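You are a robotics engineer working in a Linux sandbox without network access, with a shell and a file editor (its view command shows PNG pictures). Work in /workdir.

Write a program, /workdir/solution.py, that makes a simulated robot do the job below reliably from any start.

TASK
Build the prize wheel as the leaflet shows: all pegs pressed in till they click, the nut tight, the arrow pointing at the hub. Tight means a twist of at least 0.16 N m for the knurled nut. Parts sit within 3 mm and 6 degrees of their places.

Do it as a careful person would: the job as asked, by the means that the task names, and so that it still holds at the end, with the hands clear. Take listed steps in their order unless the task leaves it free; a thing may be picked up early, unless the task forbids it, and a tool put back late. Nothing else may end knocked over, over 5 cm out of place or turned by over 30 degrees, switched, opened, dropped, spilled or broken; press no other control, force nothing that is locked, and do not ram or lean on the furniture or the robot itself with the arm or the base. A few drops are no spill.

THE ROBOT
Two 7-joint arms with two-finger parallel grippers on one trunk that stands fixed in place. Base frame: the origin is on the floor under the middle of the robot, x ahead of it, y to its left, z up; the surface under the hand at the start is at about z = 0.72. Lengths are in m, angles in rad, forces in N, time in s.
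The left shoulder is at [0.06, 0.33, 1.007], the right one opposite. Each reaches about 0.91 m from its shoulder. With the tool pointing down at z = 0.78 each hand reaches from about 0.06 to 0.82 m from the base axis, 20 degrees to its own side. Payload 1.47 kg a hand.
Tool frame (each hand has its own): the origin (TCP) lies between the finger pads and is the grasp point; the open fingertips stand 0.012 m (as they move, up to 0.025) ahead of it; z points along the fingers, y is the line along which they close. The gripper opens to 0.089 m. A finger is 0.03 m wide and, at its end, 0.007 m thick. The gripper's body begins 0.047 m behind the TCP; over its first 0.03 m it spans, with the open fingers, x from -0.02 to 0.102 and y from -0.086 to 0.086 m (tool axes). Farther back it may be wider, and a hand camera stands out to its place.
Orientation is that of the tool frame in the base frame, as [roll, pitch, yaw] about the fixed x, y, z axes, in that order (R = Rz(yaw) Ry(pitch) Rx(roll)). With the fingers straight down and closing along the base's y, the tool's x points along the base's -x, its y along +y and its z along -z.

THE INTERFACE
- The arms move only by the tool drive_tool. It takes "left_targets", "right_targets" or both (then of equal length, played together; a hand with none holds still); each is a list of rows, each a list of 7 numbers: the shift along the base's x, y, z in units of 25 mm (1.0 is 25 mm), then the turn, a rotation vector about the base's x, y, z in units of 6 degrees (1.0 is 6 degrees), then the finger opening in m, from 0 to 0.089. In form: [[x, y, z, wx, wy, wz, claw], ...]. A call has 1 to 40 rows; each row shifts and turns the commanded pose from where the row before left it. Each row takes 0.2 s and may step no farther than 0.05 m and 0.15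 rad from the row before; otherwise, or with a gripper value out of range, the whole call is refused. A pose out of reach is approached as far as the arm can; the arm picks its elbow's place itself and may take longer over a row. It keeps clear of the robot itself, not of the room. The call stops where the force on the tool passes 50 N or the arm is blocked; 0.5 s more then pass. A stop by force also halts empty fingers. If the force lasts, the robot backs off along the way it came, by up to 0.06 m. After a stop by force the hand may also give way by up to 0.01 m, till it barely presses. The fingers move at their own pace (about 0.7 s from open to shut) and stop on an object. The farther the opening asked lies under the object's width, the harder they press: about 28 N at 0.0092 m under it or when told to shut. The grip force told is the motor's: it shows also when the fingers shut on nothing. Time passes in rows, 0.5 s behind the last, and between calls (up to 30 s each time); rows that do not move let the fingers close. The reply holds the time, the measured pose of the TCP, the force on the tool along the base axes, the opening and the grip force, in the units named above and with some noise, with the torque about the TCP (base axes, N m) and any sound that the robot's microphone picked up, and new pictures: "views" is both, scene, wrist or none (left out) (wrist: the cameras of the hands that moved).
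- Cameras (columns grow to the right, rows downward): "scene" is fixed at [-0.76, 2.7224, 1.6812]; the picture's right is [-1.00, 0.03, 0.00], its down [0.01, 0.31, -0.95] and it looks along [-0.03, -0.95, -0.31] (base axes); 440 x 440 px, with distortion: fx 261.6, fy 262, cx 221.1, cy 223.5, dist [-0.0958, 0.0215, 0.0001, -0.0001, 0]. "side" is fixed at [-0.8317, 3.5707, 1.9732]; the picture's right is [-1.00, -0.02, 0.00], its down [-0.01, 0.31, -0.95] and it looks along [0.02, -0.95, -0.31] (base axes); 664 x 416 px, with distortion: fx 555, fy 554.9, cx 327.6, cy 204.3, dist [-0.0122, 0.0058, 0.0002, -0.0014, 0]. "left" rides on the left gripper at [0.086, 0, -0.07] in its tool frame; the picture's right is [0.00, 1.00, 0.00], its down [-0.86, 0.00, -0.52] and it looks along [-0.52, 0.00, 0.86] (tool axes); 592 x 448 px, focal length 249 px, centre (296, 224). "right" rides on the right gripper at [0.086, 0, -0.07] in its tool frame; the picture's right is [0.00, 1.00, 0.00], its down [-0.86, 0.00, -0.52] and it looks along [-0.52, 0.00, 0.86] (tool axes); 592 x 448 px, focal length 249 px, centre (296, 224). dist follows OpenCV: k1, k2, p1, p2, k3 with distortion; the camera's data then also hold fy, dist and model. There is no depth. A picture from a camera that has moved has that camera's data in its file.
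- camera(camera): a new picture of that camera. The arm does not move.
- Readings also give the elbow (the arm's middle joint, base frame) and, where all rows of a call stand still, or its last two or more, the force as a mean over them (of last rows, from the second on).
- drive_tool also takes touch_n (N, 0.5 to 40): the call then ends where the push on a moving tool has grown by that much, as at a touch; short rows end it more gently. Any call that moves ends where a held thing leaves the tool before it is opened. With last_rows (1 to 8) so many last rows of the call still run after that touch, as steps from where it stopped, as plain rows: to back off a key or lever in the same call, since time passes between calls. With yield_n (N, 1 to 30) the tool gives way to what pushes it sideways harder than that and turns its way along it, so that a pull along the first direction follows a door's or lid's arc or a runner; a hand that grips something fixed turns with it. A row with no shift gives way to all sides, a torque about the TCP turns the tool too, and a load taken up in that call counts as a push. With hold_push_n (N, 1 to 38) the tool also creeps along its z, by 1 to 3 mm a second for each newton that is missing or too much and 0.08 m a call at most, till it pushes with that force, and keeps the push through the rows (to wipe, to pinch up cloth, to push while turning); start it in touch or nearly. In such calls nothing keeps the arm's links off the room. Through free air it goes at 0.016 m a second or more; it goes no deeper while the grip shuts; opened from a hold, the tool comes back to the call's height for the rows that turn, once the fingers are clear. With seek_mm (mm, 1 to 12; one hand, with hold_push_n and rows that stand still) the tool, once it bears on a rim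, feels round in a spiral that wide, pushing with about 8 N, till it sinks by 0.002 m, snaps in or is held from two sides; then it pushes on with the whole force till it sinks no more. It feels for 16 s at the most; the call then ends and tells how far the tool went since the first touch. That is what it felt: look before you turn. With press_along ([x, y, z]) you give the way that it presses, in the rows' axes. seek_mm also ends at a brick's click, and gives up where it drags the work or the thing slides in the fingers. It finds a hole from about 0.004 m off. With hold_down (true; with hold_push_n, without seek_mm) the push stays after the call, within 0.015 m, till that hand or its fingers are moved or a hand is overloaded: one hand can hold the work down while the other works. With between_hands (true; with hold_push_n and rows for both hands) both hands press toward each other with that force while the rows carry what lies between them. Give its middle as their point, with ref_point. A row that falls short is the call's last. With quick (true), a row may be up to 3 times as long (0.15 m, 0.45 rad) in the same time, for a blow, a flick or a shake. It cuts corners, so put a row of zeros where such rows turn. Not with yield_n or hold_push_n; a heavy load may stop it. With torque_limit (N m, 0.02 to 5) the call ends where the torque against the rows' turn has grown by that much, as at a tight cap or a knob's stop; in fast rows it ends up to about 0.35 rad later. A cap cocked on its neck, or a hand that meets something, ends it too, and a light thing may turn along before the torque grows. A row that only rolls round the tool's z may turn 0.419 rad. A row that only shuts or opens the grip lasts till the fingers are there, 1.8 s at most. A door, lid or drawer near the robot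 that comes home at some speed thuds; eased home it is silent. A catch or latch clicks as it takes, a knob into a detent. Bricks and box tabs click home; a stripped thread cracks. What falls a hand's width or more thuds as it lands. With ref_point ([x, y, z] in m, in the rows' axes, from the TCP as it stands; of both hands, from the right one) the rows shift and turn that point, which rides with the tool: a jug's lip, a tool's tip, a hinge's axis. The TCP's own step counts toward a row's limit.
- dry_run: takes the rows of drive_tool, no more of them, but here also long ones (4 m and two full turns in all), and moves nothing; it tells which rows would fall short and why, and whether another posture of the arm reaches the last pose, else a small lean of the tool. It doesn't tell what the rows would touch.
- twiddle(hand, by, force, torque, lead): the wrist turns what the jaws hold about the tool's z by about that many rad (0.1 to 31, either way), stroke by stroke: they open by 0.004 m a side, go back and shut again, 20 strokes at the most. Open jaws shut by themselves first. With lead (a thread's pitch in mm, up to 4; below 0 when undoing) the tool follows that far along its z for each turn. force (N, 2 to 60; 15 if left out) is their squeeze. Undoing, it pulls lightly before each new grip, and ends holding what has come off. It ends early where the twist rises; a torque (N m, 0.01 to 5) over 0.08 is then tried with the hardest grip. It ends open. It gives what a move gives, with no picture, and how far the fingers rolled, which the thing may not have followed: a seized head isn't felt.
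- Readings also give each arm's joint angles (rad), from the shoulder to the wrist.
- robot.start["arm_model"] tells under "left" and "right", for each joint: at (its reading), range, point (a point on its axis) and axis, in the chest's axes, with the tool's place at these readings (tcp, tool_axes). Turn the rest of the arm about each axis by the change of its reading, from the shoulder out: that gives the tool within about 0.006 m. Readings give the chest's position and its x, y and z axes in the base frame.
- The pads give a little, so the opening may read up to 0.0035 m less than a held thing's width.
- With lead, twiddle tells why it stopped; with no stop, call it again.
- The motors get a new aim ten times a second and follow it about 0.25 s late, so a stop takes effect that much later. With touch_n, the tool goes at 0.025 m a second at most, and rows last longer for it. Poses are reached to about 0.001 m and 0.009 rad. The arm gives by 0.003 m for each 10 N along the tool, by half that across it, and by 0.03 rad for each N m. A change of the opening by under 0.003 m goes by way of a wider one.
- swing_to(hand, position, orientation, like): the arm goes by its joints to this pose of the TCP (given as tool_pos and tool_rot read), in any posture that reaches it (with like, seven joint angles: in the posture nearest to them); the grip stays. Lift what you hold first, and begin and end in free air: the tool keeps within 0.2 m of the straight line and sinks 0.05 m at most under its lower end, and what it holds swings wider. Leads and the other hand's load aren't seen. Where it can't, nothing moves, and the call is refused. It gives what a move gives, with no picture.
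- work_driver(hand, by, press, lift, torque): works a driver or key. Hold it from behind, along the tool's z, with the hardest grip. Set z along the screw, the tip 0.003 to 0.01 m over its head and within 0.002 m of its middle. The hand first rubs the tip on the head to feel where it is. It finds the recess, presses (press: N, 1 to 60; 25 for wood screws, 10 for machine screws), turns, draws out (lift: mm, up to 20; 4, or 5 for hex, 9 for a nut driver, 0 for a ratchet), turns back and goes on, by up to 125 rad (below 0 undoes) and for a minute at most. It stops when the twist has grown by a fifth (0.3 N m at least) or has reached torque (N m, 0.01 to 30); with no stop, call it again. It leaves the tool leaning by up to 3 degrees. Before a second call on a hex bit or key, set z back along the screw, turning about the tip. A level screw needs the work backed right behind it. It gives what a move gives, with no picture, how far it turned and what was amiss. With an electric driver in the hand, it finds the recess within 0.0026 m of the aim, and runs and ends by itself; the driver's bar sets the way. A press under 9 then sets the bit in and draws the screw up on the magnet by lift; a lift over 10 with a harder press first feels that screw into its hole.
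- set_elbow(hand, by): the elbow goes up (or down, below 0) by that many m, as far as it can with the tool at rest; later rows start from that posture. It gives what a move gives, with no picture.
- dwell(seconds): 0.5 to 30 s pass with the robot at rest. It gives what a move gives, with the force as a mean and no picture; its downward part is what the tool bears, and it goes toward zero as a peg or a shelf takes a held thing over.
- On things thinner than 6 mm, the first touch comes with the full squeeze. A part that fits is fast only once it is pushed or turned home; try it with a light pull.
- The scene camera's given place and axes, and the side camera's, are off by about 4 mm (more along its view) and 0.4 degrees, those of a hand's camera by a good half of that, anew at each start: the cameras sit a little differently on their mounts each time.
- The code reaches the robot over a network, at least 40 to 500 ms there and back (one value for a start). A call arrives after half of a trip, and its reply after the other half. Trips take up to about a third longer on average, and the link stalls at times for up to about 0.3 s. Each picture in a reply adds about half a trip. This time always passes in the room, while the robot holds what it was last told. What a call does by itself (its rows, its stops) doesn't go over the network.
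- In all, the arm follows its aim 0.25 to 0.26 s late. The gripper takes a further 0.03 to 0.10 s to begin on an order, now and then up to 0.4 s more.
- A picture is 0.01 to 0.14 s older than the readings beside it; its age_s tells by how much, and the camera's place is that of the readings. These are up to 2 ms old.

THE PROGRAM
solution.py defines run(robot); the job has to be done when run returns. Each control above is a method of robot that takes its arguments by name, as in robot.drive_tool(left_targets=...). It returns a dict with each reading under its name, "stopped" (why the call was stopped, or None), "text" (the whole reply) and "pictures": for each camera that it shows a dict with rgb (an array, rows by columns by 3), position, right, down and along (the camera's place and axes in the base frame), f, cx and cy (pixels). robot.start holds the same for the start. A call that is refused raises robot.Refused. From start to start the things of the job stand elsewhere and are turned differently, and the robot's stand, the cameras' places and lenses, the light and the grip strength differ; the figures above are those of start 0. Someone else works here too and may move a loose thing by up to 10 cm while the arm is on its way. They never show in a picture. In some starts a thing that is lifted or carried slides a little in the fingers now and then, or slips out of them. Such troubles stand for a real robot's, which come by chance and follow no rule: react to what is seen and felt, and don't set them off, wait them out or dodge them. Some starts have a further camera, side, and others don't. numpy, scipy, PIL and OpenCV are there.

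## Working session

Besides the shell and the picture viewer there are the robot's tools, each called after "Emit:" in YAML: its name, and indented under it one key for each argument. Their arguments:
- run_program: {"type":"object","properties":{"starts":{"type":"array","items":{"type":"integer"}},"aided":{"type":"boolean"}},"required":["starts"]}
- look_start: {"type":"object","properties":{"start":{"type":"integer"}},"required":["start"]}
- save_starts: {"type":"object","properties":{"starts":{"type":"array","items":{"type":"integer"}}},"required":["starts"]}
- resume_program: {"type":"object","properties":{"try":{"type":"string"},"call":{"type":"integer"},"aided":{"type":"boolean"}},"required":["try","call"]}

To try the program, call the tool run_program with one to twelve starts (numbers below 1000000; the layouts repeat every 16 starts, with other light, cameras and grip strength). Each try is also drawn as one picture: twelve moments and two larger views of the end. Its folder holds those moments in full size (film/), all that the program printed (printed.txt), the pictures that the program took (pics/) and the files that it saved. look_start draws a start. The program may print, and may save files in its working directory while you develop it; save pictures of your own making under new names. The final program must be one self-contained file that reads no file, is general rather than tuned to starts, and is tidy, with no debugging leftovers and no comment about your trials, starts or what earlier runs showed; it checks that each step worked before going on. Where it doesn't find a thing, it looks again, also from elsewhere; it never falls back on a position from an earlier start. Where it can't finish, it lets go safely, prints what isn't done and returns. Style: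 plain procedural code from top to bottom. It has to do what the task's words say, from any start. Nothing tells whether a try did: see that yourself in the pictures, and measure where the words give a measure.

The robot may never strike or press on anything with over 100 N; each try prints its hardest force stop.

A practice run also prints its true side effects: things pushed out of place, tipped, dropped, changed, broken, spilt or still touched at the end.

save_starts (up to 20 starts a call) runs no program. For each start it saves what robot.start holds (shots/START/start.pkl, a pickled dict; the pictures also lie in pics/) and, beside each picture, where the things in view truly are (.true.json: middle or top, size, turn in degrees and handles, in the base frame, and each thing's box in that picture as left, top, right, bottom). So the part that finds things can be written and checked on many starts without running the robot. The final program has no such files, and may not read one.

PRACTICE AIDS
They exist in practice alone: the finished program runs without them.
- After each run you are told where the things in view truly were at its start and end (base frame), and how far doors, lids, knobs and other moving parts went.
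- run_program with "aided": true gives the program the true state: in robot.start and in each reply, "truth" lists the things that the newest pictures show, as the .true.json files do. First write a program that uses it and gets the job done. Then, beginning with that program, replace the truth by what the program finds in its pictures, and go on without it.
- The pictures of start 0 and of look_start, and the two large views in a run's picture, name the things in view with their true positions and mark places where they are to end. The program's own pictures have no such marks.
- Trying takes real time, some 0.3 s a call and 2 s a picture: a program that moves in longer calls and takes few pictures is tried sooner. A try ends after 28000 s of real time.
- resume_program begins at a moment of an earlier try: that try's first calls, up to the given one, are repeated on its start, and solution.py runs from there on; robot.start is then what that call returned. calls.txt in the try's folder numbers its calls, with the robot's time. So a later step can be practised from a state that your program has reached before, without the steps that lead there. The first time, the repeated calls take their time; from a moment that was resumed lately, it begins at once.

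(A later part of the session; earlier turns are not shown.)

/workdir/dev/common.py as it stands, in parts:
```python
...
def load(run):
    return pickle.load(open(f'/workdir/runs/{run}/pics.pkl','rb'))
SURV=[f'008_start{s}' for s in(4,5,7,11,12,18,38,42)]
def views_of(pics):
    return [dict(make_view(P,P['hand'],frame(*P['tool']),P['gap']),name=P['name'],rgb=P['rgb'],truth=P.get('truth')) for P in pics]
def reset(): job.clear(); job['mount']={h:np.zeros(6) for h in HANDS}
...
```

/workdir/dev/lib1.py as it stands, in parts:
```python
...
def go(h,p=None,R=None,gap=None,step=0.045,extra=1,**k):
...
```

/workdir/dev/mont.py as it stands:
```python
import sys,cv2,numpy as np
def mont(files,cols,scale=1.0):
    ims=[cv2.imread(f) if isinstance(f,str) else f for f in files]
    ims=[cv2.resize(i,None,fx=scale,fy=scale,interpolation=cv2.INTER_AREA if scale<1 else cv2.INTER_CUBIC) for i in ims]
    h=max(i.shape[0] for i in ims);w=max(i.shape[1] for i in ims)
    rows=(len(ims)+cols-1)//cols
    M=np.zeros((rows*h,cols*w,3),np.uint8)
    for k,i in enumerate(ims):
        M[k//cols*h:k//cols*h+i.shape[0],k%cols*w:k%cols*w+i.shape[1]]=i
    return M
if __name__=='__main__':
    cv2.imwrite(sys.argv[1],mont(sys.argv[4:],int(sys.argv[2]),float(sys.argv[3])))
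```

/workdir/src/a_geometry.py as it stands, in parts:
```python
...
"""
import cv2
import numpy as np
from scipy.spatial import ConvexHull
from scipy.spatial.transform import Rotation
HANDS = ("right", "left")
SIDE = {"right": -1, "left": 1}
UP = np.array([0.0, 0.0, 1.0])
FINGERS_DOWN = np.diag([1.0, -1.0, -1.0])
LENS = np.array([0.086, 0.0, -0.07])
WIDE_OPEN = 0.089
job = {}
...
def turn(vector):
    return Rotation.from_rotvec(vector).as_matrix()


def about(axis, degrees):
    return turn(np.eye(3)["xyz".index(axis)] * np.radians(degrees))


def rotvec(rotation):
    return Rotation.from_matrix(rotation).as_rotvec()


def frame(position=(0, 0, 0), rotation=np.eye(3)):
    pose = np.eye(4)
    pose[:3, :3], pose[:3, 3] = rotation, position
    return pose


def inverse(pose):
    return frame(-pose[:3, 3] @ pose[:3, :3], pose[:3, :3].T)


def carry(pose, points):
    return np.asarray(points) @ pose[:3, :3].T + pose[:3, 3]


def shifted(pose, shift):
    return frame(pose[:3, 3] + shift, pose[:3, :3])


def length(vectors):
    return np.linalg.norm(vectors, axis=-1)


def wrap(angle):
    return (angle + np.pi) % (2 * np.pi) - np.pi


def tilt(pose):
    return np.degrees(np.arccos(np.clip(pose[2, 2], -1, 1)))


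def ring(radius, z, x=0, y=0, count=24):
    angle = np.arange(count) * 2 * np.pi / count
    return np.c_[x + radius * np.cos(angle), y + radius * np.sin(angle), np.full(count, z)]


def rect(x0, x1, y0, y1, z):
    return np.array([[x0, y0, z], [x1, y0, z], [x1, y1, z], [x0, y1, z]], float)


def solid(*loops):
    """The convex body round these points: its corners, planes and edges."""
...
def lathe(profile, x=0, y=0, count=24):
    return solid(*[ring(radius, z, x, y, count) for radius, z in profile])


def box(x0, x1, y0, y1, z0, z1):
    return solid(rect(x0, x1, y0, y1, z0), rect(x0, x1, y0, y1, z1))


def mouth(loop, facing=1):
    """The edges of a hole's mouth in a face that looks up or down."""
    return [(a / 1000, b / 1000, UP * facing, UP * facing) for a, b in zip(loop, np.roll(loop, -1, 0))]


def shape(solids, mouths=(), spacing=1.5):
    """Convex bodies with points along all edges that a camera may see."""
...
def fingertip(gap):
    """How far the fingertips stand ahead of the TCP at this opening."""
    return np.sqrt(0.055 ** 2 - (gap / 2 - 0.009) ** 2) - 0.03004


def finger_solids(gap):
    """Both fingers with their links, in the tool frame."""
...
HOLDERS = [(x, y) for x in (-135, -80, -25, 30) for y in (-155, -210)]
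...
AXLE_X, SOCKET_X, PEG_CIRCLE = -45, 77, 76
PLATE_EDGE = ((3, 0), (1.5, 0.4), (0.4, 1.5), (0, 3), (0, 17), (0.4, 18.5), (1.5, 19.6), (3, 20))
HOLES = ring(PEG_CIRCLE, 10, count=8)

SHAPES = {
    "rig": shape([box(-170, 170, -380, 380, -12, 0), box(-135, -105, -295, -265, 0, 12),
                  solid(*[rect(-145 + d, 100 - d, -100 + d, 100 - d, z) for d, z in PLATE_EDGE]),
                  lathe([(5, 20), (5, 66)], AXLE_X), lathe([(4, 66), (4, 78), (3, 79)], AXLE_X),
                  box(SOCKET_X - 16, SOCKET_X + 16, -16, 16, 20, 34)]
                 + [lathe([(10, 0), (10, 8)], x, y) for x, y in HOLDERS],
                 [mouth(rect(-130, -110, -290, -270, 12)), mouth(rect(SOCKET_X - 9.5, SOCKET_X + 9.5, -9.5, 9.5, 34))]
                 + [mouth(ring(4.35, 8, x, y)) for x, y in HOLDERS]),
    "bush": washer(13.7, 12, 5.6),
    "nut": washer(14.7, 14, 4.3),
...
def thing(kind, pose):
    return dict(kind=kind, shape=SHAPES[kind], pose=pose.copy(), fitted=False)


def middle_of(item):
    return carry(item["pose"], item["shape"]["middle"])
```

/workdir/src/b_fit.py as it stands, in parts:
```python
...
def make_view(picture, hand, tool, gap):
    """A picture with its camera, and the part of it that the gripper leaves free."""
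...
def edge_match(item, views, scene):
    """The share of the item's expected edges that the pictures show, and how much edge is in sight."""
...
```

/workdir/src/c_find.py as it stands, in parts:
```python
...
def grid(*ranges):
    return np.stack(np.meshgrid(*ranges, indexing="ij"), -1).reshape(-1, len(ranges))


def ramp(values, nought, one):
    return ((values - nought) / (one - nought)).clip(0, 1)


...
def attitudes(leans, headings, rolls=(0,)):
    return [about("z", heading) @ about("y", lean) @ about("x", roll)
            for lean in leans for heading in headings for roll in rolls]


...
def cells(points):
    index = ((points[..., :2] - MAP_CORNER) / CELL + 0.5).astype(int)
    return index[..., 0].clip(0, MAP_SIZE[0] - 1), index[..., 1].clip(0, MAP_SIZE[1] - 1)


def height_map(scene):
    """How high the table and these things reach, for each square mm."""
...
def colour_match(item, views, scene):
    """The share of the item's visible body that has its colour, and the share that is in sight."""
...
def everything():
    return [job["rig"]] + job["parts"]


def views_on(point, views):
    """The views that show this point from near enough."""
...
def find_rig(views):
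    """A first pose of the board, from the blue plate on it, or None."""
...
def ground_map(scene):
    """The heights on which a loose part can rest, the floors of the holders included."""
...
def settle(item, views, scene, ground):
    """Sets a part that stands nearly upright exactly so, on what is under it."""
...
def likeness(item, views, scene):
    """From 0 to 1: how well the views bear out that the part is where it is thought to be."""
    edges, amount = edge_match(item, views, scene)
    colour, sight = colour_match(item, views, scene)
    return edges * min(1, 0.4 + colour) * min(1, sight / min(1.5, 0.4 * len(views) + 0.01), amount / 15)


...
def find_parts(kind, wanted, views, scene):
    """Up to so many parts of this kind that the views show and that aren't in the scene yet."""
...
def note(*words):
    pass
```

```bash
cd /workdir && sed -n '/^def run/,$p' runs/007_start0/solution.py | head -42 | cut -c1-220; cut -c1-200 runs/007_start0/printed.txt | head -48
```

```text
def run(robot):
    init(robot)
    go('left',[0.42,0.5,1.0],att(-90))
    h='right'; swing(h,[0.55,-0.25,0.95],att(60))
    G=grab(h,frame([0.622,-0.1808,0.732]),att(100),0.003,0.03,0.09)
    P=frame([*AX,0.811],Rz(80))@G; goT(h,P,0.015); fine(h,P[:3,3]+[0,0,0.002],P[:3,:3]); joints(h)
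    raw(h,[[0,0,0,0,0,0,0.018]]*6,hold_push_n=5); show(h,'nut set %s'%zz(h,G))
    for i in range(10):
        r=raw(h,[[0,0,0,0,0,0,0.018]]*2+[[0,0,-0.003,0,0,-4,0.018]]*11,torque_limit=0.12,quick=True); show(h,'stroke'); joints(h)
        if r['stopped']: break
        raw(h,[[0,0,0,0,0,0,0.038]]*2+[[0,0,0,0,0,4,0.038]]*11,quick=True)
    S['last']=robot.twiddle(hand=h,by=3,lead=1.25,torque=0.25); show(h,'twiddle'); S['gap'][h]=0.045
    goT(h,tool(h),0.03); go(h,[0.55,0.05,0.87],att(40))
    W=dict(model=wheel(),pose=frame([*AX,0.764],Rz(-86)),slack=[.002,.002,.002,.01,.01,.1])
    def look(n):
        fit([W],[as_view(snap(h,n),h)],FIX,[6,4,2,2]); print('wheel',(W['pose'][:3,3]*1000).round(1),np.degrees(Rot.from_matrix(W['pose'][:3,:3]).as_rotvec()).round(2))
    look('w0'); truth(['nut'])
    for n,xy,phi,pitch,k,err,mode in ((0,(0.5293,-0.0648),0,0,6,0,'touch'),(1,(0.5641,-0.1517),20,25,3,0,'push'),(2,(0.6043,-0.0618),0,0,7,0.0015,'seek')):
        G=grab(h,frame([*xy,0.732]),att(phi,pitch),0.018 if pitch else 0.014,0.0125,0.09)
        hole=lambda:frame(carry(W['pose'],Rz(45*k)@[0.076,0,0]+[0,0,0.01])+[err,0,0],Rz(20))
        goT(h,hole()@G,0.05); goT(h,hole()@G,0.012); look(f'p{n}a'); P=hole()@G; fine(h,P[:3,3]+[0,0,0.002],P[:3,:3]); show(h,'over %s %s'%(zz(h,G),hole()[:3,3].round(4)))
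        g=S['gap'][h]
        if mode=='touch':
            for i in range(9):
                raw(h,[[0,0,-0.08,0,0,0,g]]); show(h,'step %s'%zz(h,G))
        elif mode=='push':
            raw(h,[[0,0,0,0,0,0,g]]*12,hold_push_n=20,press_along=[0,0,-1]); show(h,'push %s'%zz(h,G))
        else:
            raw(h,[[0,0,0,0,0,0,g]]*4,hold_push_n=20,seek_mm=3); show(h,'seek %s'%zz(h,G)); print(extra_text())
        grip(h,0.025); goT(h,tool(h),0.06); look(f'p{n}b'); print([(t['centre'],t['tilt']) for t in S['pics'][-1]['truth'] if 'peg' in t['name'] and t['centre'][2]>0.76])
    G=grab(h,frame([0.4892,-0.1898,0.732]),att(0,25),0.045,0.018,0.10)
    P=frame([0.6863,0.0902,0.766])@G; goT(h,P,0.07); goT(h,P,0.012); snap(h,'post_a'); fine(h,P[:3,3]+[0,0,0.002],P[:3,:3]); g=S['gap'][h]
    raw(h,[[0,0,0,0,0,0,g]]*12,hold_push_n=8,press_along=[0,0,-1]); show(h,'post %s'%zz(h,G))
    raw(h,[[0,0,0,0,0,0,g]]*8,hold_push_n=22,press_along=[0,0,-1]); show(h,'post %s'%zz(h,G))
    grip(h,0.03); goT(h,tool(h),0.06); snap(h,'post_b'); truth(['post'])
    go(h,[0.62,-0.25,0.88],att(0,20))
    G=grab(h,ARROW,att(180,20),0.008,0.022,0.12); snap(h,'arrow_h')
    P=frame([0.6863,0.0902,0.826],Rz(180))@G; goT(h,P,0.03); goT(h,P,0.012); snap(h,'arrow_a'); fine(h,P[:3,3]+[0,0,0.002],P[:3,:3]); g=S['gap'][h]
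    raw(h,[[0,0,0,0,0,0,g]]*12,hold_push_n=8,press_along=[0,0,-1]); show(h,'arrow %s'%zz(h,G))
    raw(h,[[0,0,0,0,0,0,g]]*8,hold_push_n=22,press_along=[0,0,-1]); show(h,'arrow %s'%zz(h,G))
    grip(h,0.035); goT(h,tool(h),0.05); snap(h,'arrow_b'); truth(['post','arrow'])
swing 2.8 [0.253, 0.106, -0.096, 1.962, 0.009, 1.077, -0.897] [ 0.     -0.0011  0.0008] []
gripped t 64.2 [0.6219, -0.1809, 0.7596] F [0.1, 0.4, -0.5] T [0.02, 0.01, -0.01] gap 0.0293 27.8 
   q [0.469, 0.805, 0.339, 1.274, -0.269, 1.114, -2.32]
nut set [0.5637 0.0899 0.8056] t 74.0 [0.5639, 0.0899, 0.8332] F [-3.8, -3.7, 4.8] T [-0.08, 0.08, -0.02] gap 0.0293 27.4 
stroke t 77.3 [0.5645, 0.0893, 0.8322] F [-3.6, -2.5, 5.3] T [-0.15, 0.07, 0.05] gap 0.0293 28.1 
   q [1.012, 0.836, -0.482, 1.297, 0.393, 1.098, 1.948]
stroke t 84.9 [0.5643, 0.0899, 0.8277] F [0.2, -1.7, -0.1] T [0.06, 0.05, 0.07] gap 0.0292 27.7 
   q [1.007, 0.841, -0.473, 1.295, 0.391, 1.094, 1.951]
stroke t 92.0 [0.5642, 0.0902, 0.8273] F [0.0, -0.5, 2.6] T [0.01, 0.03, 0.01] gap 0.0296 27.3 
   q [1.004, 0.841, -0.468, 1.293, 0.387, 1.093, 1.951]
stroke t 98.9 [0.5643, 0.0895, 0.8258] F [-1.7, -2.5, 1.0] T [0.06, 0.01, 0.03] gap 0.0298 27.9 
   q [1.016, 0.845, -0.485, 1.3, 0.403, 1.089, 1.944]
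stroke t 105.8 [0.5641, 0.0896, 0.8249] F [-2.1, -2.9, 2.0] T [0.02, 0.0, 0.01] gap 0.0297 27.7 
   q [1.012, 0.845, -0.48, 1.3, 0.4, 1.087, 1.95]
stroke t 113.0 [0.5642, 0.0893, 0.8237] F [-0.7, -2.9, 0.7] T [0.03, 0.01, 0.04] gap 0.029 27.9 
   q [1.011, 0.848, -0.476, 1.299, 0.4, 1.087, 1.948]
stroke t 120.0 [0.5644, 0.0896, 0.822] F [-2.0, -1.7, 0.9] T [-0.03, -0.04, 0.01] gap 0.0295 27.7 
   q [1.009, 0.853, -0.478, 1.292, 0.401, 1.091, 1.948]
stroke t 127.7 [0.5644, 0.0891, 0.8215] F [-0.8, -1.8, 3.3] T [0.01, 0.0, 0.01] gap 0.0295 28.4 
   q [1.009, 0.846, -0.471, 1.304, 0.393, 1.079, 1.951]
stroke t 133.3 [0.5636, 0.0896, 0.8211] F [-1.4, 2.4, 1.2] T [-0.05, -0.01, -0.03] gap 0.029 27.6 ['stopped in row 5 (right hand): the torque grew by the amount asked; the commanded pose is now the me
   q [0.485, 0.819, 0.309, 1.302, -0.253, 1.061, -1.74]
twiddle t 145.1 [0.5636, 0.0898, 0.821] F [-0.7, -0.2, 0.2] T [0.02, 0.04, -0.02] gap 0.0441 0.0 ['fingers rolled: 0.192', 'strokes: 2', 'stopped: the twist at the wrist rose to the torque asked for']
wheel [563.6  89.6 763.5] [ 4.000e-02 -1.000e-01 -8.595e+01]
   truth [('knurled nut', [0.564, 0.089, 0.805], 80.0, 0)]
gripped t 157.1 [0.5294, -0.0645, 0.7705] F [-0.4, -0.7, 0.0] T [0.01, 0.03, 0.01] gap 0.013 27.9 
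wheel [563.6  89.5 763.2] [ -0.15   0.09 -85.89]
over [0.4876 0.0832 0.776 ] [0.4878 0.0841 0.7734] t 165.1 [0.4876, 0.0835, 0.8145] F [0.1, -0.3, -0.1] T [0.05, 0.03, 0.01] gap 0.013 28.2 
step [0.4874 0.0836 0.7737] t 165.9 [0.4874, 0.0839, 0.8122] F [0.6, -0.3, 0.0] T [-0.01, 0.01, -0.02] gap 0.013 28.0 
step [0.4874 0.0835 0.7729] t 166.7 [0.4874, 0.0838, 0.8114] F [0.6, -0.8, 1.0] T [-0.03, -0.02, -0.02] gap 0.013 28.2 
step [0.4874 0.0836 0.7721] t 167.5 [0.4872, 0.0839, 0.8106] F [1.8, 0.1, 0.8] T [0.0, -0.09, -0.02] gap 0.013 28.0 
step [0.4874 0.0837 0.7703] t 168.3 [0.4872, 0.084, 0.8088] F [2.6, 0.2, 3.4] T [-0.01, -0.11, 0.0] gap 0.013 27.5 
step [0.4878 0.0841 0.7695] t 169.1 [0.4876, 0.0844, 0.808] F [2.1, 0.0, 4.1] T [-0.01, -0.12, -0.02] gap 0.013 27.9 
step [0.488  0.0847 0.7682] t 169.9 [0.4878, 0.0849, 0.8067] F [1.1, 0.3, 5.5] T [0.02, -0.07, 0.06] gap 0.013 28.2 
step [0.4878 0.0846 0.7677] t 170.7 [0.4876, 0.0848, 0.8062] F [0.1, -0.1, 7.6] T [-0.02, -0.06, -0.01] gap 0.013 27.7 
step [0.4878 0.0852 0.7648] t 171.4 [0.4877, 0.0854, 0.8033] F [-0.7, -1.1, 7.0] T [-0.05, 0.02, 0.01] gap 0.013 27.6 
step [0.4879 0.0857 0.7632] t 172.2 [0.4877, 0.0859, 0.8017] F [0.3, -0.1, 7.0] T [-0.01, -0.03, 0.01] gap 0.013 27.7 ['heard: snap']
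wheel [563.6  89.6 763.1] [-2.100e-01 -4.000e-02 -8.776e+01]
[([0.489, 0.086, 0.784], 1)]
gripped t 182.0 [0.554, -0.1552, 0.7729] F [-0.2, -0.3, -0.5] T [0.0, 0.0, -0.01] gap 0.0127 27.9 
wheel [563.7  89.3 763.6] [ -0.19   0.22 -87.81]
over [0.6155 0.1456 0.776 ] [0.6154 0.1451 0.7734] t 190.9 [0.6074, 0.1388, 0.8169] F [-0.4, -1.1, -0.2] T [-0.02, 0.0, 0.02] gap 0.0127 27.3 
push [0.6199 0.1475 0.7614] t 193.8 [0.6106, 0.1402, 0.802] F [-5.6, -5.7, 19.1] T [-0.01, -0.03, -0.03] gap 0.0127 28.1 ['heard: snap']
wheel [563.6  89.1 763.6] [ -0.74   0.43 -86.66]
[([0.489, 0.084, 0.784], 0), ([0.616, 0.147, 0.784], 6)]
gripped t 204.0 [0.6051, -0.0616, 0.7706] F [0.2, -0.2, 0.0] T [0.0, -0.03, -0.02] gap 0.0125 28.2 
wheel [563.3  89.6 763.8] [  0.28  -0.52 -86.21]
over [0.5149 0.0329 0.7749] [0.5146 0.0325 0.7735] t 212.1 [0.5155, 0.0336, 0.8135] F [-0.1, 0.4, -0.1] T [0.0, 0.04, 0.0] gap 0.0125 27.7 
```

```bash
cd /workdir && df -h . | tail -1 && cat > src/d_plan.py <<'E'


# ---------------------------------------------------------------- choosing hand and grasp

SHOULDERS = {hand: np.array([0.06, 0.33 * SIDE[hand], 1.007]) for hand in HANDS}
UPPER_ARM, FOREARM, ELBOW_SET, WRIST_SET, WRIST_TO_TCP = 0.2976, 0.3512, 0.2225, 0.076, 0.247
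FINGER_ROOM = 0.006
COST_OF_A_MOVE = 4.0
NO_WAY = 1000.0


def grasps_on(centre, basis, width, half_a, half_b, contact, lows, pitches):
    """Grasps across two opposite sides. In the plane of the pads, b is the part's upright and a the way the tool leans.

    The fingertips are set so that they keep off a floor under b, and off one under a as well where they have to.
    """
    touched = grid(np.arange(-contact, contact + 0.5), np.arange(-half_b, half_b + 0.1, 0.5))
    grasps = []
    for pitch in pitches:
        sin, cos = np.sin(np.radians(pitch)), np.cos(np.radians(pitch))
        for a in {round(1.7 - half_a + 15 * cos, 1)} | ({0.0} if pitch <= 30 else set()):
            for low in lows:
                b = low + 15 * sin
                offsets = touched - (a, b)
                held = touched[(np.abs(offsets @ (cos, -sin)) < 14.5) & (np.abs(offsets @ (sin, cos) - 20) < 18.5)]
                span = length(np.ptp(held, axis=0)) if len(held) else 0
                if span >= 4.5 and (pitch >= 20 or a == 0):
                    for flip in (0, 180):
                        tip = frame(np.array([a, 0, b]) / 1000, about("y", pitch) @ FINGERS_DOWN @ about("z", flip))
                        pose = frame(np.array(centre) / 1000, basis) @ tip @ frame(-UP * fingertip(width / 1000))
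                        grasps.append((pose, width / 1000, (6 / min(span, 16)) ** 2 + 0.3 * (a / 10) ** 2))
    return grasps


def grasp_table(grasps):
    poses, widths, costs = zip(*grasps)
    return dict(poses=np.array(poses), widths=np.array(widths), costs=np.array(costs))


SLIGHT, STEEP = (0, 4, 8, 12, 16, 20), (25, 30, 35, 40, 45, 50, 60, 75, 90)
GRASPS = {
    "peg": grasp_table(grasps_on((0, 0, 20), np.eye(3), 12.4, 6.2, 11, 0, (-17, -14, -10, -6, 0), SLIGHT + STEEP)),
    "bush": grasp_table(grasps_on((0, 0, 0), np.eye(3), 27, 4, 6, 0, (-15, -10, -3.7, -1.5), SLIGHT + STEEP)),
    "nut": grasp_table(grasps_on((0, 0, 0), np.eye(3), 29.4, 4, 7, 0, (-15, -10, -4.5, -2), SLIGHT + STEEP)),
    "wheel": grasp_table(grasps_on((0, 0, 22), np.eye(3), 35, 18, 10, 0, (-8,), SLIGHT[:4])),
    "post": grasp_table(grasps_on((0, 0, 40), np.eye(3), 18, 9, 22, 9, (-15, -4, 6), SLIGHT + STEEP)),
    "arrow": grasp_table(
        grasps_on((0, 0, 7), np.eye(3), 22, 11, 7, 11, (-5, -2), SLIGHT + STEEP[:6])
        + grasps_on((0, 0, 7), about("z", 180), 22, 11, 7, 11, (-5, -2), SLIGHT[1:])
        + grasps_on((0, 0, 7), about("x", 180), 22, 11, 7, 11, (-5,), (0,) + STEEP[2:6])
        + grasps_on((0, 0, 7), about("x", 90), 14, 11, 11, 11, (-8,), (0,) + STEEP[2:6])
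        + grasps_on((0, 0, 7), about("x", -90), 14, 11, 11, 11, (-8,), (0,) + STEEP[2:6])),
}
ROUND = np.array([frame(rotation=about("z", angle)) for angle in range(0, 360, 15)])
EITHER_FACE = np.vstack([ROUND, ROUND @ frame(rotation=about("x", 180))])
SYMMETRIES = {"peg": ROUND, "bush": EITHER_FACE, "nut": EITHER_FACE, "wheel": ROUND, "post": ROUND[::6], "arrow": ROUND[:1]}
MOST_LEAN = {"peg": 17, "bush": 21, "nut": 1.5, "wheel": 9, "post": 17, "arrow": 17}


def skin(solids, spacing):
    """Points all over these bodies' surfaces, about so far apart."""
    points = []
    for body in solids:
        corners = body["corners"]
        for triangle in corners[ConvexHull(corners).simplices]:
            count = int(length(triangle - np.roll(triangle, 1, 0)).max() / spacing * 2) + 1
            shares = grid(*[np.linspace(0, 1, count + 1)] * 2)
            shares = shares[shares.sum(1) < 1.001]
            points.append(np.c_[shares, 1 - shares.sum(1)] @ triangle)
    points = np.vstack([body["corners"] for body in solids] + points)
    return points[np.unique((points / spacing).round(), axis=0, return_index=True)[1]]


@cache
def gripper_points(width):
    """Points on the fingers, from shut on this width to a little open, and on the rest of the hand."""
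    half, tip, far = width * 500, fingertip(width) * 1000, (width / 2 + FINGER_ROOM) * 1000
    fingers = np.array([(x, side * y, tip - back) for x in np.linspace(-15, 15, 5) for side in (1, -1)
                        for back in (0, 6, 13, 20, 30, 40) for y in (half + 0.5, far + 7 + back / 4)]) / 1000
    rest = finger_solids(width + 2 * FINGER_ROOM)[1::2] + [
        box(55, 102, -45, 45, -120, -47), box(-40, 60, -55, 55, -150, -85), lathe([(50, -150), (50, -290)], count=8)]
    return fingers, skin(rest, 0.022)


def leaflet_zone():
    """The room kept free for the leaflet that stands behind the board."""
    zone = shape([solid(rect(180, 450, -340, 340, -12), rect(268, 450, -340, 340, 265))], spacing=100)
    return dict(kind="leaflet", shape=zone, pose=job["rig"]["pose"])


def widened(heights, reach):
    return cv2.dilate(heights, cv2.getStructuringElement(cv2.MORPH_ELLIPSE, (2 * reach + 1,) * 2))


def obstacle_maps(without):
    """The height map without this part, with everything widened by 1, 3, 6 and 12 mm."""
    maps = [height_map([item for item in everything() if item is not without] + [leaflet_zone()])]
    for reach in (1, 2, 3, 6):
        maps.append(widened(maps[-1], reach))
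    return maps[1:]


def clearance(tools, points, heights):
    """For each tool pose, how far these points of the tool stay above the heights."""
    least = []
    for batch in np.array_split(tools.astype(np.float32), len(tools) // 1000 + 1):
        world = points.astype(np.float32) @ batch[:, :3, :3].transpose(0, 2, 1) + batch[:, None, :3, 3]
        least.append((world[..., 2] - heights[cells(world)]).min(1))
    return np.concatenate(least)


def crowding(tools, width, maps):
    """A cost for how near the hand comes to other things."""
    fingers, rest = gripper_points(width)
    cost = np.full(len(tools), NO_WAY)
    clear = np.flatnonzero(clearance(tools, fingers, maps[0]) > 0.0012)
    clear = clear[clearance(tools[clear], rest, maps[3]) > 0.003]
    cost[clear] = 3.0
    for heights, level in ((maps[1], 0.8), (maps[2], 0.2), (maps[3], 0.0)):
        clear = clear[clearance(tools[clear], fingers, heights) > 0.0012]
        cost[clear] = level
    return cost


def dot(a, b):
    return (a * b).sum(-1)


def unit(vectors):
    return vectors / length(vectors)[..., None].clip(1e-9)


def strain(hand, tools):
    """A cost for how near the arm, elbow up, is to the end of its reach or of its wrist's range."""
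    place, across, along = tools[..., :3, 3] - SHOULDERS[hand], tools[..., :3, 0], tools[..., :3, 2]
    outward = unit(place * (1, 1, 0))
    offset = outward
    for _ in range(4):
        wrist = place - WRIST_TO_TCP * along - WRIST_SET * offset
        span, level = length(wrist), unit(wrist * (1, 1, 0))
        bend = np.arccos(((FOREARM ** 2 + span ** 2 - UPPER_ARM ** 2) / (2 * FOREARM * span)).clip(-1, 1))
        slope = (np.arcsin(wrist[..., 2] / span) - bend - ELBOW_SET)[..., None]
        forearm = level * np.cos(slope) + UP * np.sin(slope)
        offset = unit(forearm - along * dot(forearm, along)[..., None])
    under = level * np.sin(slope) - UP * np.cos(slope)
    twist = np.degrees(np.abs(np.arctan2(dot(along, np.cross(UP, level)), dot(along, under))))
    flex = np.degrees(np.arccos(dot(forearm, along).clip(-1, 1)))
    roll = np.degrees(np.arccos(dot(offset, across).clip(-1, 1)))
    swing = np.degrees(np.arccos(dot(outward, unit(np.cross(along, np.cross(across, UP) + 1e-9) * (1, 1, 0))).clip(-1, 1)))
    lifted = length(wrist + 0.06 * UP)
    cost = 3 * ramp(span, 0.615, 0.64) ** 2 + 0.5 * ramp(roll, 100, 150) + ramp(flex, 35, 20) + ramp(twist, 60, 95)
    possible = (span < 0.64) & (lifted < 0.646) & (span > 0.24) & (roll < 150) & (flex > 20) & (flex < 140) & (twist < 95)
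    return np.where(possible & (swing >= 0), cost, NO_WAY)


def grasp_costs(kind, poses, grasps, maps, most_lean=None):
    """The cost of having the part at each pose, by pose, hand, symmetry and grasp. Fitting a part allows less lean."""
    tools = np.asarray(poses)[:, None, None] @ SYMMETRIES[kind][:, None] @ grasps["poses"]
    lean = np.degrees(np.arccos(-tools[..., 2, 2].clip(-1, 1)))
    askew = np.degrees(np.arcsin(np.abs(tools[..., 2, 1]).clip(0, 1)))
    cost = (lean / (10 if most_lean else 45)) ** 2 + (askew / 10) ** 2 + grasps["costs"] / 2
    worth = np.nonzero((lean <= (most_lean or 61)) & (askew < (30 if kind in ("arrow", "post") else 9)))
    costs = np.full((len(tools), 2) + tools.shape[1:3], NO_WAY)
    tools, widths = tools[worth], grasps["widths"][worth[2]]
    strains, crowded = np.array([strain(hand, tools) for hand in HANDS]), np.full(len(tools), NO_WAY)
    for width in set(widths):
        chosen = (widths == width) & (strains.min(0) < NO_WAY)
        crowded[chosen] = crowding(tools[chosen], width, maps)
    for k in range(2):
        costs[worth[0], k, worth[1], worth[2]] = cost[worth] + strains[k] + crowded
    return costs


def best_turn(kind, costs):
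    """Costs by pose, hand and grasp. Only the wheel shows how it is turned, so there each turn is a grasp of its own."""
    return costs.reshape(len(costs), 2, -1) if kind == "wheel" else costs.min(2)


def free_spots(maps, radius):
    """Spots on the board, well apart, with nothing within this radius."""
    rig, spots = job["rig"]["pose"], []
    around = np.vstack([ring(r, 0, count=int(300 * r) + 1) for r in np.arange(0, radius, 0.012)])
    local = grid(np.arange(-0.135, 0.1, 0.01), np.arange(-0.34, 0.35, 0.01), [0])
    for spot in carry(rig, local[np.argsort(length(local - (-0.17, 0, 0)))]):
        flat = np.abs(maps[2][cells(spot + around)] - rig[2, 3]).max() < 0.001
        if flat and all(length(spot - other) > 0.07 for other in spots):
            spots.append(spot)
    return spots[:10]


def resting_places(kind, maps):
    """Where the part can be set down on its way: the pose it is let go in, the pose it then has, and how deep it goes in."""
    rig, places = job["rig"]["pose"], []
    headings = range(0, 360, 30)
    rotations = {"peg": attitudes((90,), headings), "wheel": attitudes((0,), headings[::2]),
                 "post": attitudes((0,), headings[:3]) + attitudes((90,), headings),
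                 "arrow": attitudes((0, -90), headings)}.get(kind, [np.eye(3)] + attitudes((45,), headings))
    corners, middle = SHAPES[kind]["corners"], SHAPES[kind]["middle"]
    for spot in free_spots(maps, SHAPES[kind]["radius"] + 0.004):
        for rotation in rotations:
            poses = [frame(spot - turned @ middle * (1, 1, 0) - UP * (corners @ turned[2]).min(), turned)
                     for turned in (rotation, np.eye(3) if kind in ("bush", "nut") else rotation)]
            places.append((*poses, 0.0))
    for x, y in HOLDERS if kind == "peg" else ():
        pose = rig @ frame((x / 1000, y / 1000, 0.002))
        if maps[2][cells(pose[:3, 3])] < rig[2, 3] + 0.009:
            places.append((pose, shifted(pose, -0.002 * UP), 0.006))
    return places


def whims(item, size):
    """Random extra costs for a part that has given trouble, so that the next attempt differs."""
    return job["dice"].random(size) * min(job["troubles"].get(item["kind"], 0), 4) * 0.7


def plan_move(item, seat):
    """The next move of a loose part on the cheapest way to its seat, or None if there is no way."""
    kind, maps = item["kind"], obstacle_maps(item)
    picks = grasp_costs(kind, [item["pose"]], GRASPS[kind], maps)
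    picks += whims(item, picks.shape[1:]) + np.array([0.3 * (hand != job["hand"]) for hand in HANDS])[:, None, None]
    first = best_turn(kind, picks)[0]
    final = best_turn(kind, grasp_costs(kind, [seat], GRASPS[kind], maps, MOST_LEAN[kind]))
    places, onward = [(seat, seat, None)], final
    if (first + final[0]).min() > COST_OF_A_MOVE + 1:
        places += resting_places(kind, maps)
    if len(places) > 1:
        down, up = [np.concatenate([best_turn(kind, grasp_costs(kind, [place[k] for place in places[n:n + 20]], GRASPS[kind], maps))
                                    for n in range(1, len(places), 20)]) for k in (0, 1)]
        for _ in range(3):
            rest = (up + onward.min(0)).min((1, 2)) + COST_OF_A_MOVE
            onward = np.concatenate([final, down + rest[:, None, None]])
    total = first + onward.min(0)
    if total.min() >= NO_WAY:
        return None
    side, index = np.unravel_index(total.argmin(), total.shape)
    hand, (goal, after, depth) = HANDS[side], places[onward[:, side, index].argmin()]
    if kind == "wheel":
        symmetry, index = divmod(index, len(GRASPS[kind]["widths"]))
    else:
        tools = item["pose"] @ SYMMETRIES[kind] @ GRASPS[kind]["poses"][index]
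        symmetry = (picks[0, side, :, index] + turning(hand, tools)).argmin()
    grasp = SYMMETRIES[kind][symmetry] @ GRASPS[kind]["poses"][index]
    note("plan", kind, hand, "cost", total.min().round(2), "to", "seat" if depth is None else goal[:3, 3].round(3), round(tilt(goal)),
         "lean", round(180 - tilt(item["pose"] @ grasp)), "pitch", round(180 - tilt(grasp)))
    return dict(hand=hand, grasp=grasp, width=GRASPS[kind]["widths"][index], goal=goal, after=after, depth=depth)


def turning(hand, tools):
    """A small cost for how far the hand has to turn to these poses."""
    now = lean_and_heading(hand, tool_pose(hand), True)[1]
    return np.array([0.15 * abs(lean_and_heading(hand, tool)[1] - now) if tool[2, 2] < -0.3 else 0 for tool in tools])


def plan_placing(hand, goal, most_lean):
    """The goal, turned as suits the hand best where the held part's symmetry allows it, or None."""
    item = job["held"]
    grasps = grasp_table([(inverse(job["grip"]), job["width"], 0.0)])
    costs = grasp_costs(item["kind"], [goal], grasps, obstacle_maps(item), most_lean)[0, HANDS.index(hand), :, 0]
    goals = goal @ SYMMETRIES[item["kind"]]
    costs = costs + turning(hand, goals @ grasps["poses"][0])
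    best = 0 if item["kind"] == "wheel" else costs.argmin()
    return goals[best] if costs[best] < NO_WAY else None


def pair_peg_and_hole(holes, due):
    """The loose peg and the hole among those due that are best done next, with an eye on all that follow."""
    pegs = [item for item in job["parts"] if item["kind"] == "peg" and not item["fitted"]]
    finals = grasp_costs("peg", [peg_seat(hole) for hole in holes], GRASPS["peg"], obstacle_maps(None), MOST_LEAN["peg"]).min(2)
    usable = finals.min((0, 1)) < NO_WAY
    grasps = {key: values[usable] for key, values in GRASPS["peg"].items()}
    extra = np.array([0.3 * (hand != job["hand"]) for hand in HANDS])[:, None]
    costs = np.array([(grasp_costs("peg", [peg["pose"]], grasps, obstacle_maps(peg)).min(2) + finals[..., usable] + extra)
                      .min((1, 2), initial=NO_WAY) + whims(peg, 1) for peg in pegs])
    costs = np.minimum(costs, 20 + 5 * np.isin(holes, due))
    pairs = [(costs[p, h] + 100 * (holes[h] not in due), p, h) for p, h in zip(*linear_sum_assignment(costs - 100 * np.isin(holes, due)))]
    _, p, h = min(pairs)
    return pegs[p], holes[h]
E
sed -i 's/^import cv2$/from functools import cache\n\nimport cv2/; s/^from scipy.spatial import ConvexHull/from scipy.optimize import linear_sum_assignment\nfrom scipy.spatial import ConvexHull/' src/a_geometry.py
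python3 - <<'E'
s=open('/workdir/src/d_plan.py').read()
s=s.replace('''    swing = np.degrees(np.arccos(dot(outward, unit(np.cross(along, np.cross(across, UP) + 1e-9) * (1, 1, 0))).clip(-1, 1)))
''','''    upright = across - (along - UP) * (across[..., 2] / (along[..., 2] - 1).clip(max=-1e-6))[..., None]
    roll = np.maximum(roll, np.degrees(np.arccos(dot(outward, upright).clip(-1, 1))))
''').replace('np.where(possible & (swing >= 0), cost','np.where(possible, cost').replace('''    outward = unit(place * (1, 1, 0))
    offset = outward
''','''    offset = outward = unit(place * (1, 1, 0))
''')
open('/workdir/src/d_plan.py','w').write(s)
E
cat > src/e_move.py <<'E'


# ---------------------------------------------------------------- moving the arms

class Setback(Exception):
    """A step didn't work; the table is looked over again and the step tried anew."""


def ask(control, **arguments):
    job["reply"] = getattr(job["robot"], control)(**arguments)
    return job["reply"]


def reading(hand, name):
    return np.array(job["reply"][f"{hand}_{name}"])


def tool_pose(hand):
    return frame(reading(hand, "tool_pos"), Rotation.from_euler("xyz", reading(hand, "tool_rot")).as_matrix())


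def bearing(hand, pose):
    return np.arctan2(pose[1, 3] - SHOULDERS[hand][1], pose[0, 3] - SHOULDERS[hand][0])


def lean_and_heading(hand, pose, as_it_stands=False):
    """The tool's lean off the vertical, and its turn about it, counted on the side that the wrist can get to."""
    lean = np.cross(-UP, pose[:3, 2]) / np.sinc(1 - tilt(pose) / 180)
    across = turn(-lean) @ pose[:3, 0]
    middle = bearing(hand, pose) + (SIDE[hand] * reading(hand, "joint angles")[6] if as_it_stands else 0)
    return lean, middle + wrap(np.arctan2(across[1], across[0]) - middle)


def drive(hand, steps, **options):
    """Plays these steps, each a shift in m and a turn in rad, at the hand's present opening."""
    rows = [[*map(float, np.r_[step[:3] / 0.025, step[3:] / np.radians(6)]), float(job["gap"][hand])] for step in steps]
    for first in range(0, len(rows), 40):
        reply = ask("drive_tool", **{f"{hand}_targets": rows[first:first + 40]}, views="none", **options)
        note("drive", hand, len(rows), options)
        if job["held"]:
            job["held"]["pose"] = tool_pose(hand) @ job["grip"]
            check_hold(hand)
        if reply["stopped"]:
            return reply["stopped"]
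    return None


def check_hold(hand):
    """Raises a setback if the fingers aren't on the held part any more."""
    if reading(hand, "finger_gap") < job["width"] - 0.005:
        lose(job["held"])
        raise Setback("the fingers are empty")


def lose(item):
    job["lost_at"] = middle_of(item)
    job["parts"] = [other for other in job["parts"] if other is not item]
    if item is job["held"]:
        job["held"] = None


def set_gap(hand, gap):
    job["gap"][hand] = float(np.clip(gap, 0, WIDE_OPEN))
    drive(hand, [np.zeros(6)])


def difference(pose, goal):
    return np.r_[goal[:3, 3] - pose[:3, 3], rotvec(goal[:3, :3] @ pose[:3, :3].T)]


def step_to(hand, goal, stride=0.02, **options):
    """A short straight move from where the tool is."""
    change = difference(tool_pose(hand), goal)
    count = int(max(length(change[:3]) / stride, length(change[3:]) / 0.1)) + 1
    return drive(hand, [change / count] * count, **options)


def true_up(hand, goal, within):
    """Corrects the tool's pose until it is within this distance of the goal, and tells whether it is about there."""
    for _ in range(4):
        change = difference(tool_pose(hand), goal)
        if length(change[:3]) < within and length(change[3:]) < 0.015:
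            break
        step_to(hand, goal)
    change = difference(tool_pose(hand), goal)
    return length(change[:3]) < within + 0.002 and length(change[3:]) < 0.04


def poses_between(hand, start, goal, stride, angle):
    (lean0, heading0), (lean1, heading1) = lean_and_heading(hand, start, True), lean_and_heading(hand, goal)
    if length(difference(start, goal)[3:]) < 0.3:
        heading1 = heading0 + wrap(heading1 - heading0)
    count = int(max(length(goal[:3, 3] - start[:3, 3]) / stride, (length(lean1 - lean0) + abs(heading1 - heading0)) / angle)) + 1
    return [frame(start[:3, 3] + share * (goal[:3, 3] - start[:3, 3]),
                  turn(lean0 + share * (lean1 - lean0)) @ turn(UP * (heading0 + share * (heading1 - heading0))) @ FINGERS_DOWN)
            for share in np.linspace(0, 1, count + 1)]


def at_height(pose, height):
    return shifted(pose, UP * max(height - pose[2, 3], 0))


def swing(hand, goal):
    """Goes to the goal by the joints, ending with the elbow up."""
    side, angle = SIDE[hand], bearing(hand, goal)
    like = [-side * angle, 0.3, 0, 1.7, 0, 1.14, side * (lean_and_heading(hand, goal)[1] - angle)]
    ask("swing_to", hand=hand, position=goal[:3, 3].tolist(), like=[float(joint) for joint in like],
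        orientation=Rotation.from_matrix(goal[:3, :3]).as_euler("xyz").tolist())
    note("swing", hand)


def straighten_arm(hand):
    """Brings the arm back to its usual posture, high over the near side of the table."""
    now = tool_pose(hand)
    step_to(hand, at_height(now, 0.97), 0.04)
    angle = np.clip(bearing(hand, now), -0.4, 0.4)
    swing(hand, frame(SHOULDERS[hand] + about("z", np.degrees(angle)) @ (0.52, 0, -0.04), turn(UP * angle) @ FINGERS_DOWN))


def fly(hand, goal):
    """Up as far as the things on the way need, across, and down to the goal."""
    start, item = tool_pose(hand), job["held"]
    points = np.vstack(gripper_points(round(max(job["gap"][hand], reading(hand, "finger_gap")), 2)))
    if item:
        points = np.vstack([points, carry(job["grip"], np.vstack([item["shape"]["corners"], item["shape"]["points"][::4]]))])
    way = np.array(poses_between(hand, start, goal, 0.01, 0.08))
    height = (way[:, 2, 3] - clearance(way, points, obstacle_maps(item)[3])).max() + 0.012
    stops = [start, at_height(start, height), at_height(goal, height), goal]
    stride, angle = (0.04, 0.14) if item else (0.07, 0.3)
    steps = []
    for a, b in zip(stops, stops[1:]):
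        if np.abs(a - b).max() > 1e-4:
            upright = length(a[:2, 3] - b[:2, 3]) < 1e-6
            poses = poses_between(hand, a, b, 0.025 if upright else stride, angle)
            steps += [difference(p, q) for p, q in zip(poses, poses[1:])] + [np.zeros(6)]
    stopped = drive(hand, steps, **({} if item else {"quick": True}))
    if stopped:
        raise Setback(stopped)


def travel(hand, goal, within=0.003):
    """Takes the hand through free air to the goal, once the other hand is out of the way."""
    if job["hand"] != hand:
        other, job["hand"] = job["hand"], hand
        if other:
            park(other)
    if abs(reading(hand, "joint angles")[0] + SIDE[hand] * bearing(hand, tool_pose(hand))) > 1.3 and not job["held"]:
        straighten_arm(hand)
    fly(hand, goal)
    if length(difference(tool_pose(hand), goal)[:3]) > 0.02 or not true_up(hand, goal, within):
        straighten_arm(hand)
        fly(hand, goal)
        if not true_up(hand, goal, within):
            raise Setback("the arm didn't get there")


def parking_place(hand):
    return frame((0.48, 0.56 * SIDE[hand], 0.95), about("z", 20 * SIDE[hand]) @ FINGERS_DOWN)


def park(hand):
    job["gap"][hand] = WIDE_OPEN
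    fly(hand, parking_place(hand))


def look(hand):
    reply = ask("camera", camera=hand)
    view = make_view(reply["pictures"][hand], hand, tool_pose(hand), float(reading(hand, "finger_gap")))
    if job["held"]:
        job["held"]["pose"] = view["tool"] @ job["grip"]
    return view
E
cat > src/f_job.py <<'E'


# ---------------------------------------------------------------- looking over the table

RIG_PLAY = (0.02, 0.02, 0.002, FIXED, FIXED, 0.1)
ZONES = [("right", -0.03, -0.2), ("left", -0.03, 0.2), (None, -0.08, 0), ("right", -0.05, -0.42), ("left", -0.05, 0.42),
         ("right", 0.06, -0.25), ("left", 0.06, 0.25), ("right", -0.14, -0.15), ("left", -0.14, 0.15)]


def locate_rig():
    """Finds the board roughly, in the first pictures or else from further places."""
    views = [make_view(job["reply"]["pictures"][hand], hand, tool_pose(hand), WIDE_OPEN) for hand in HANDS
             if hand in job["reply"].get("pictures", {})]
    pose = find_rig(views) if views else None
    for hand in HANDS:
        step_to(hand, at_height(tool_pose(hand), 1.0), 0.04)
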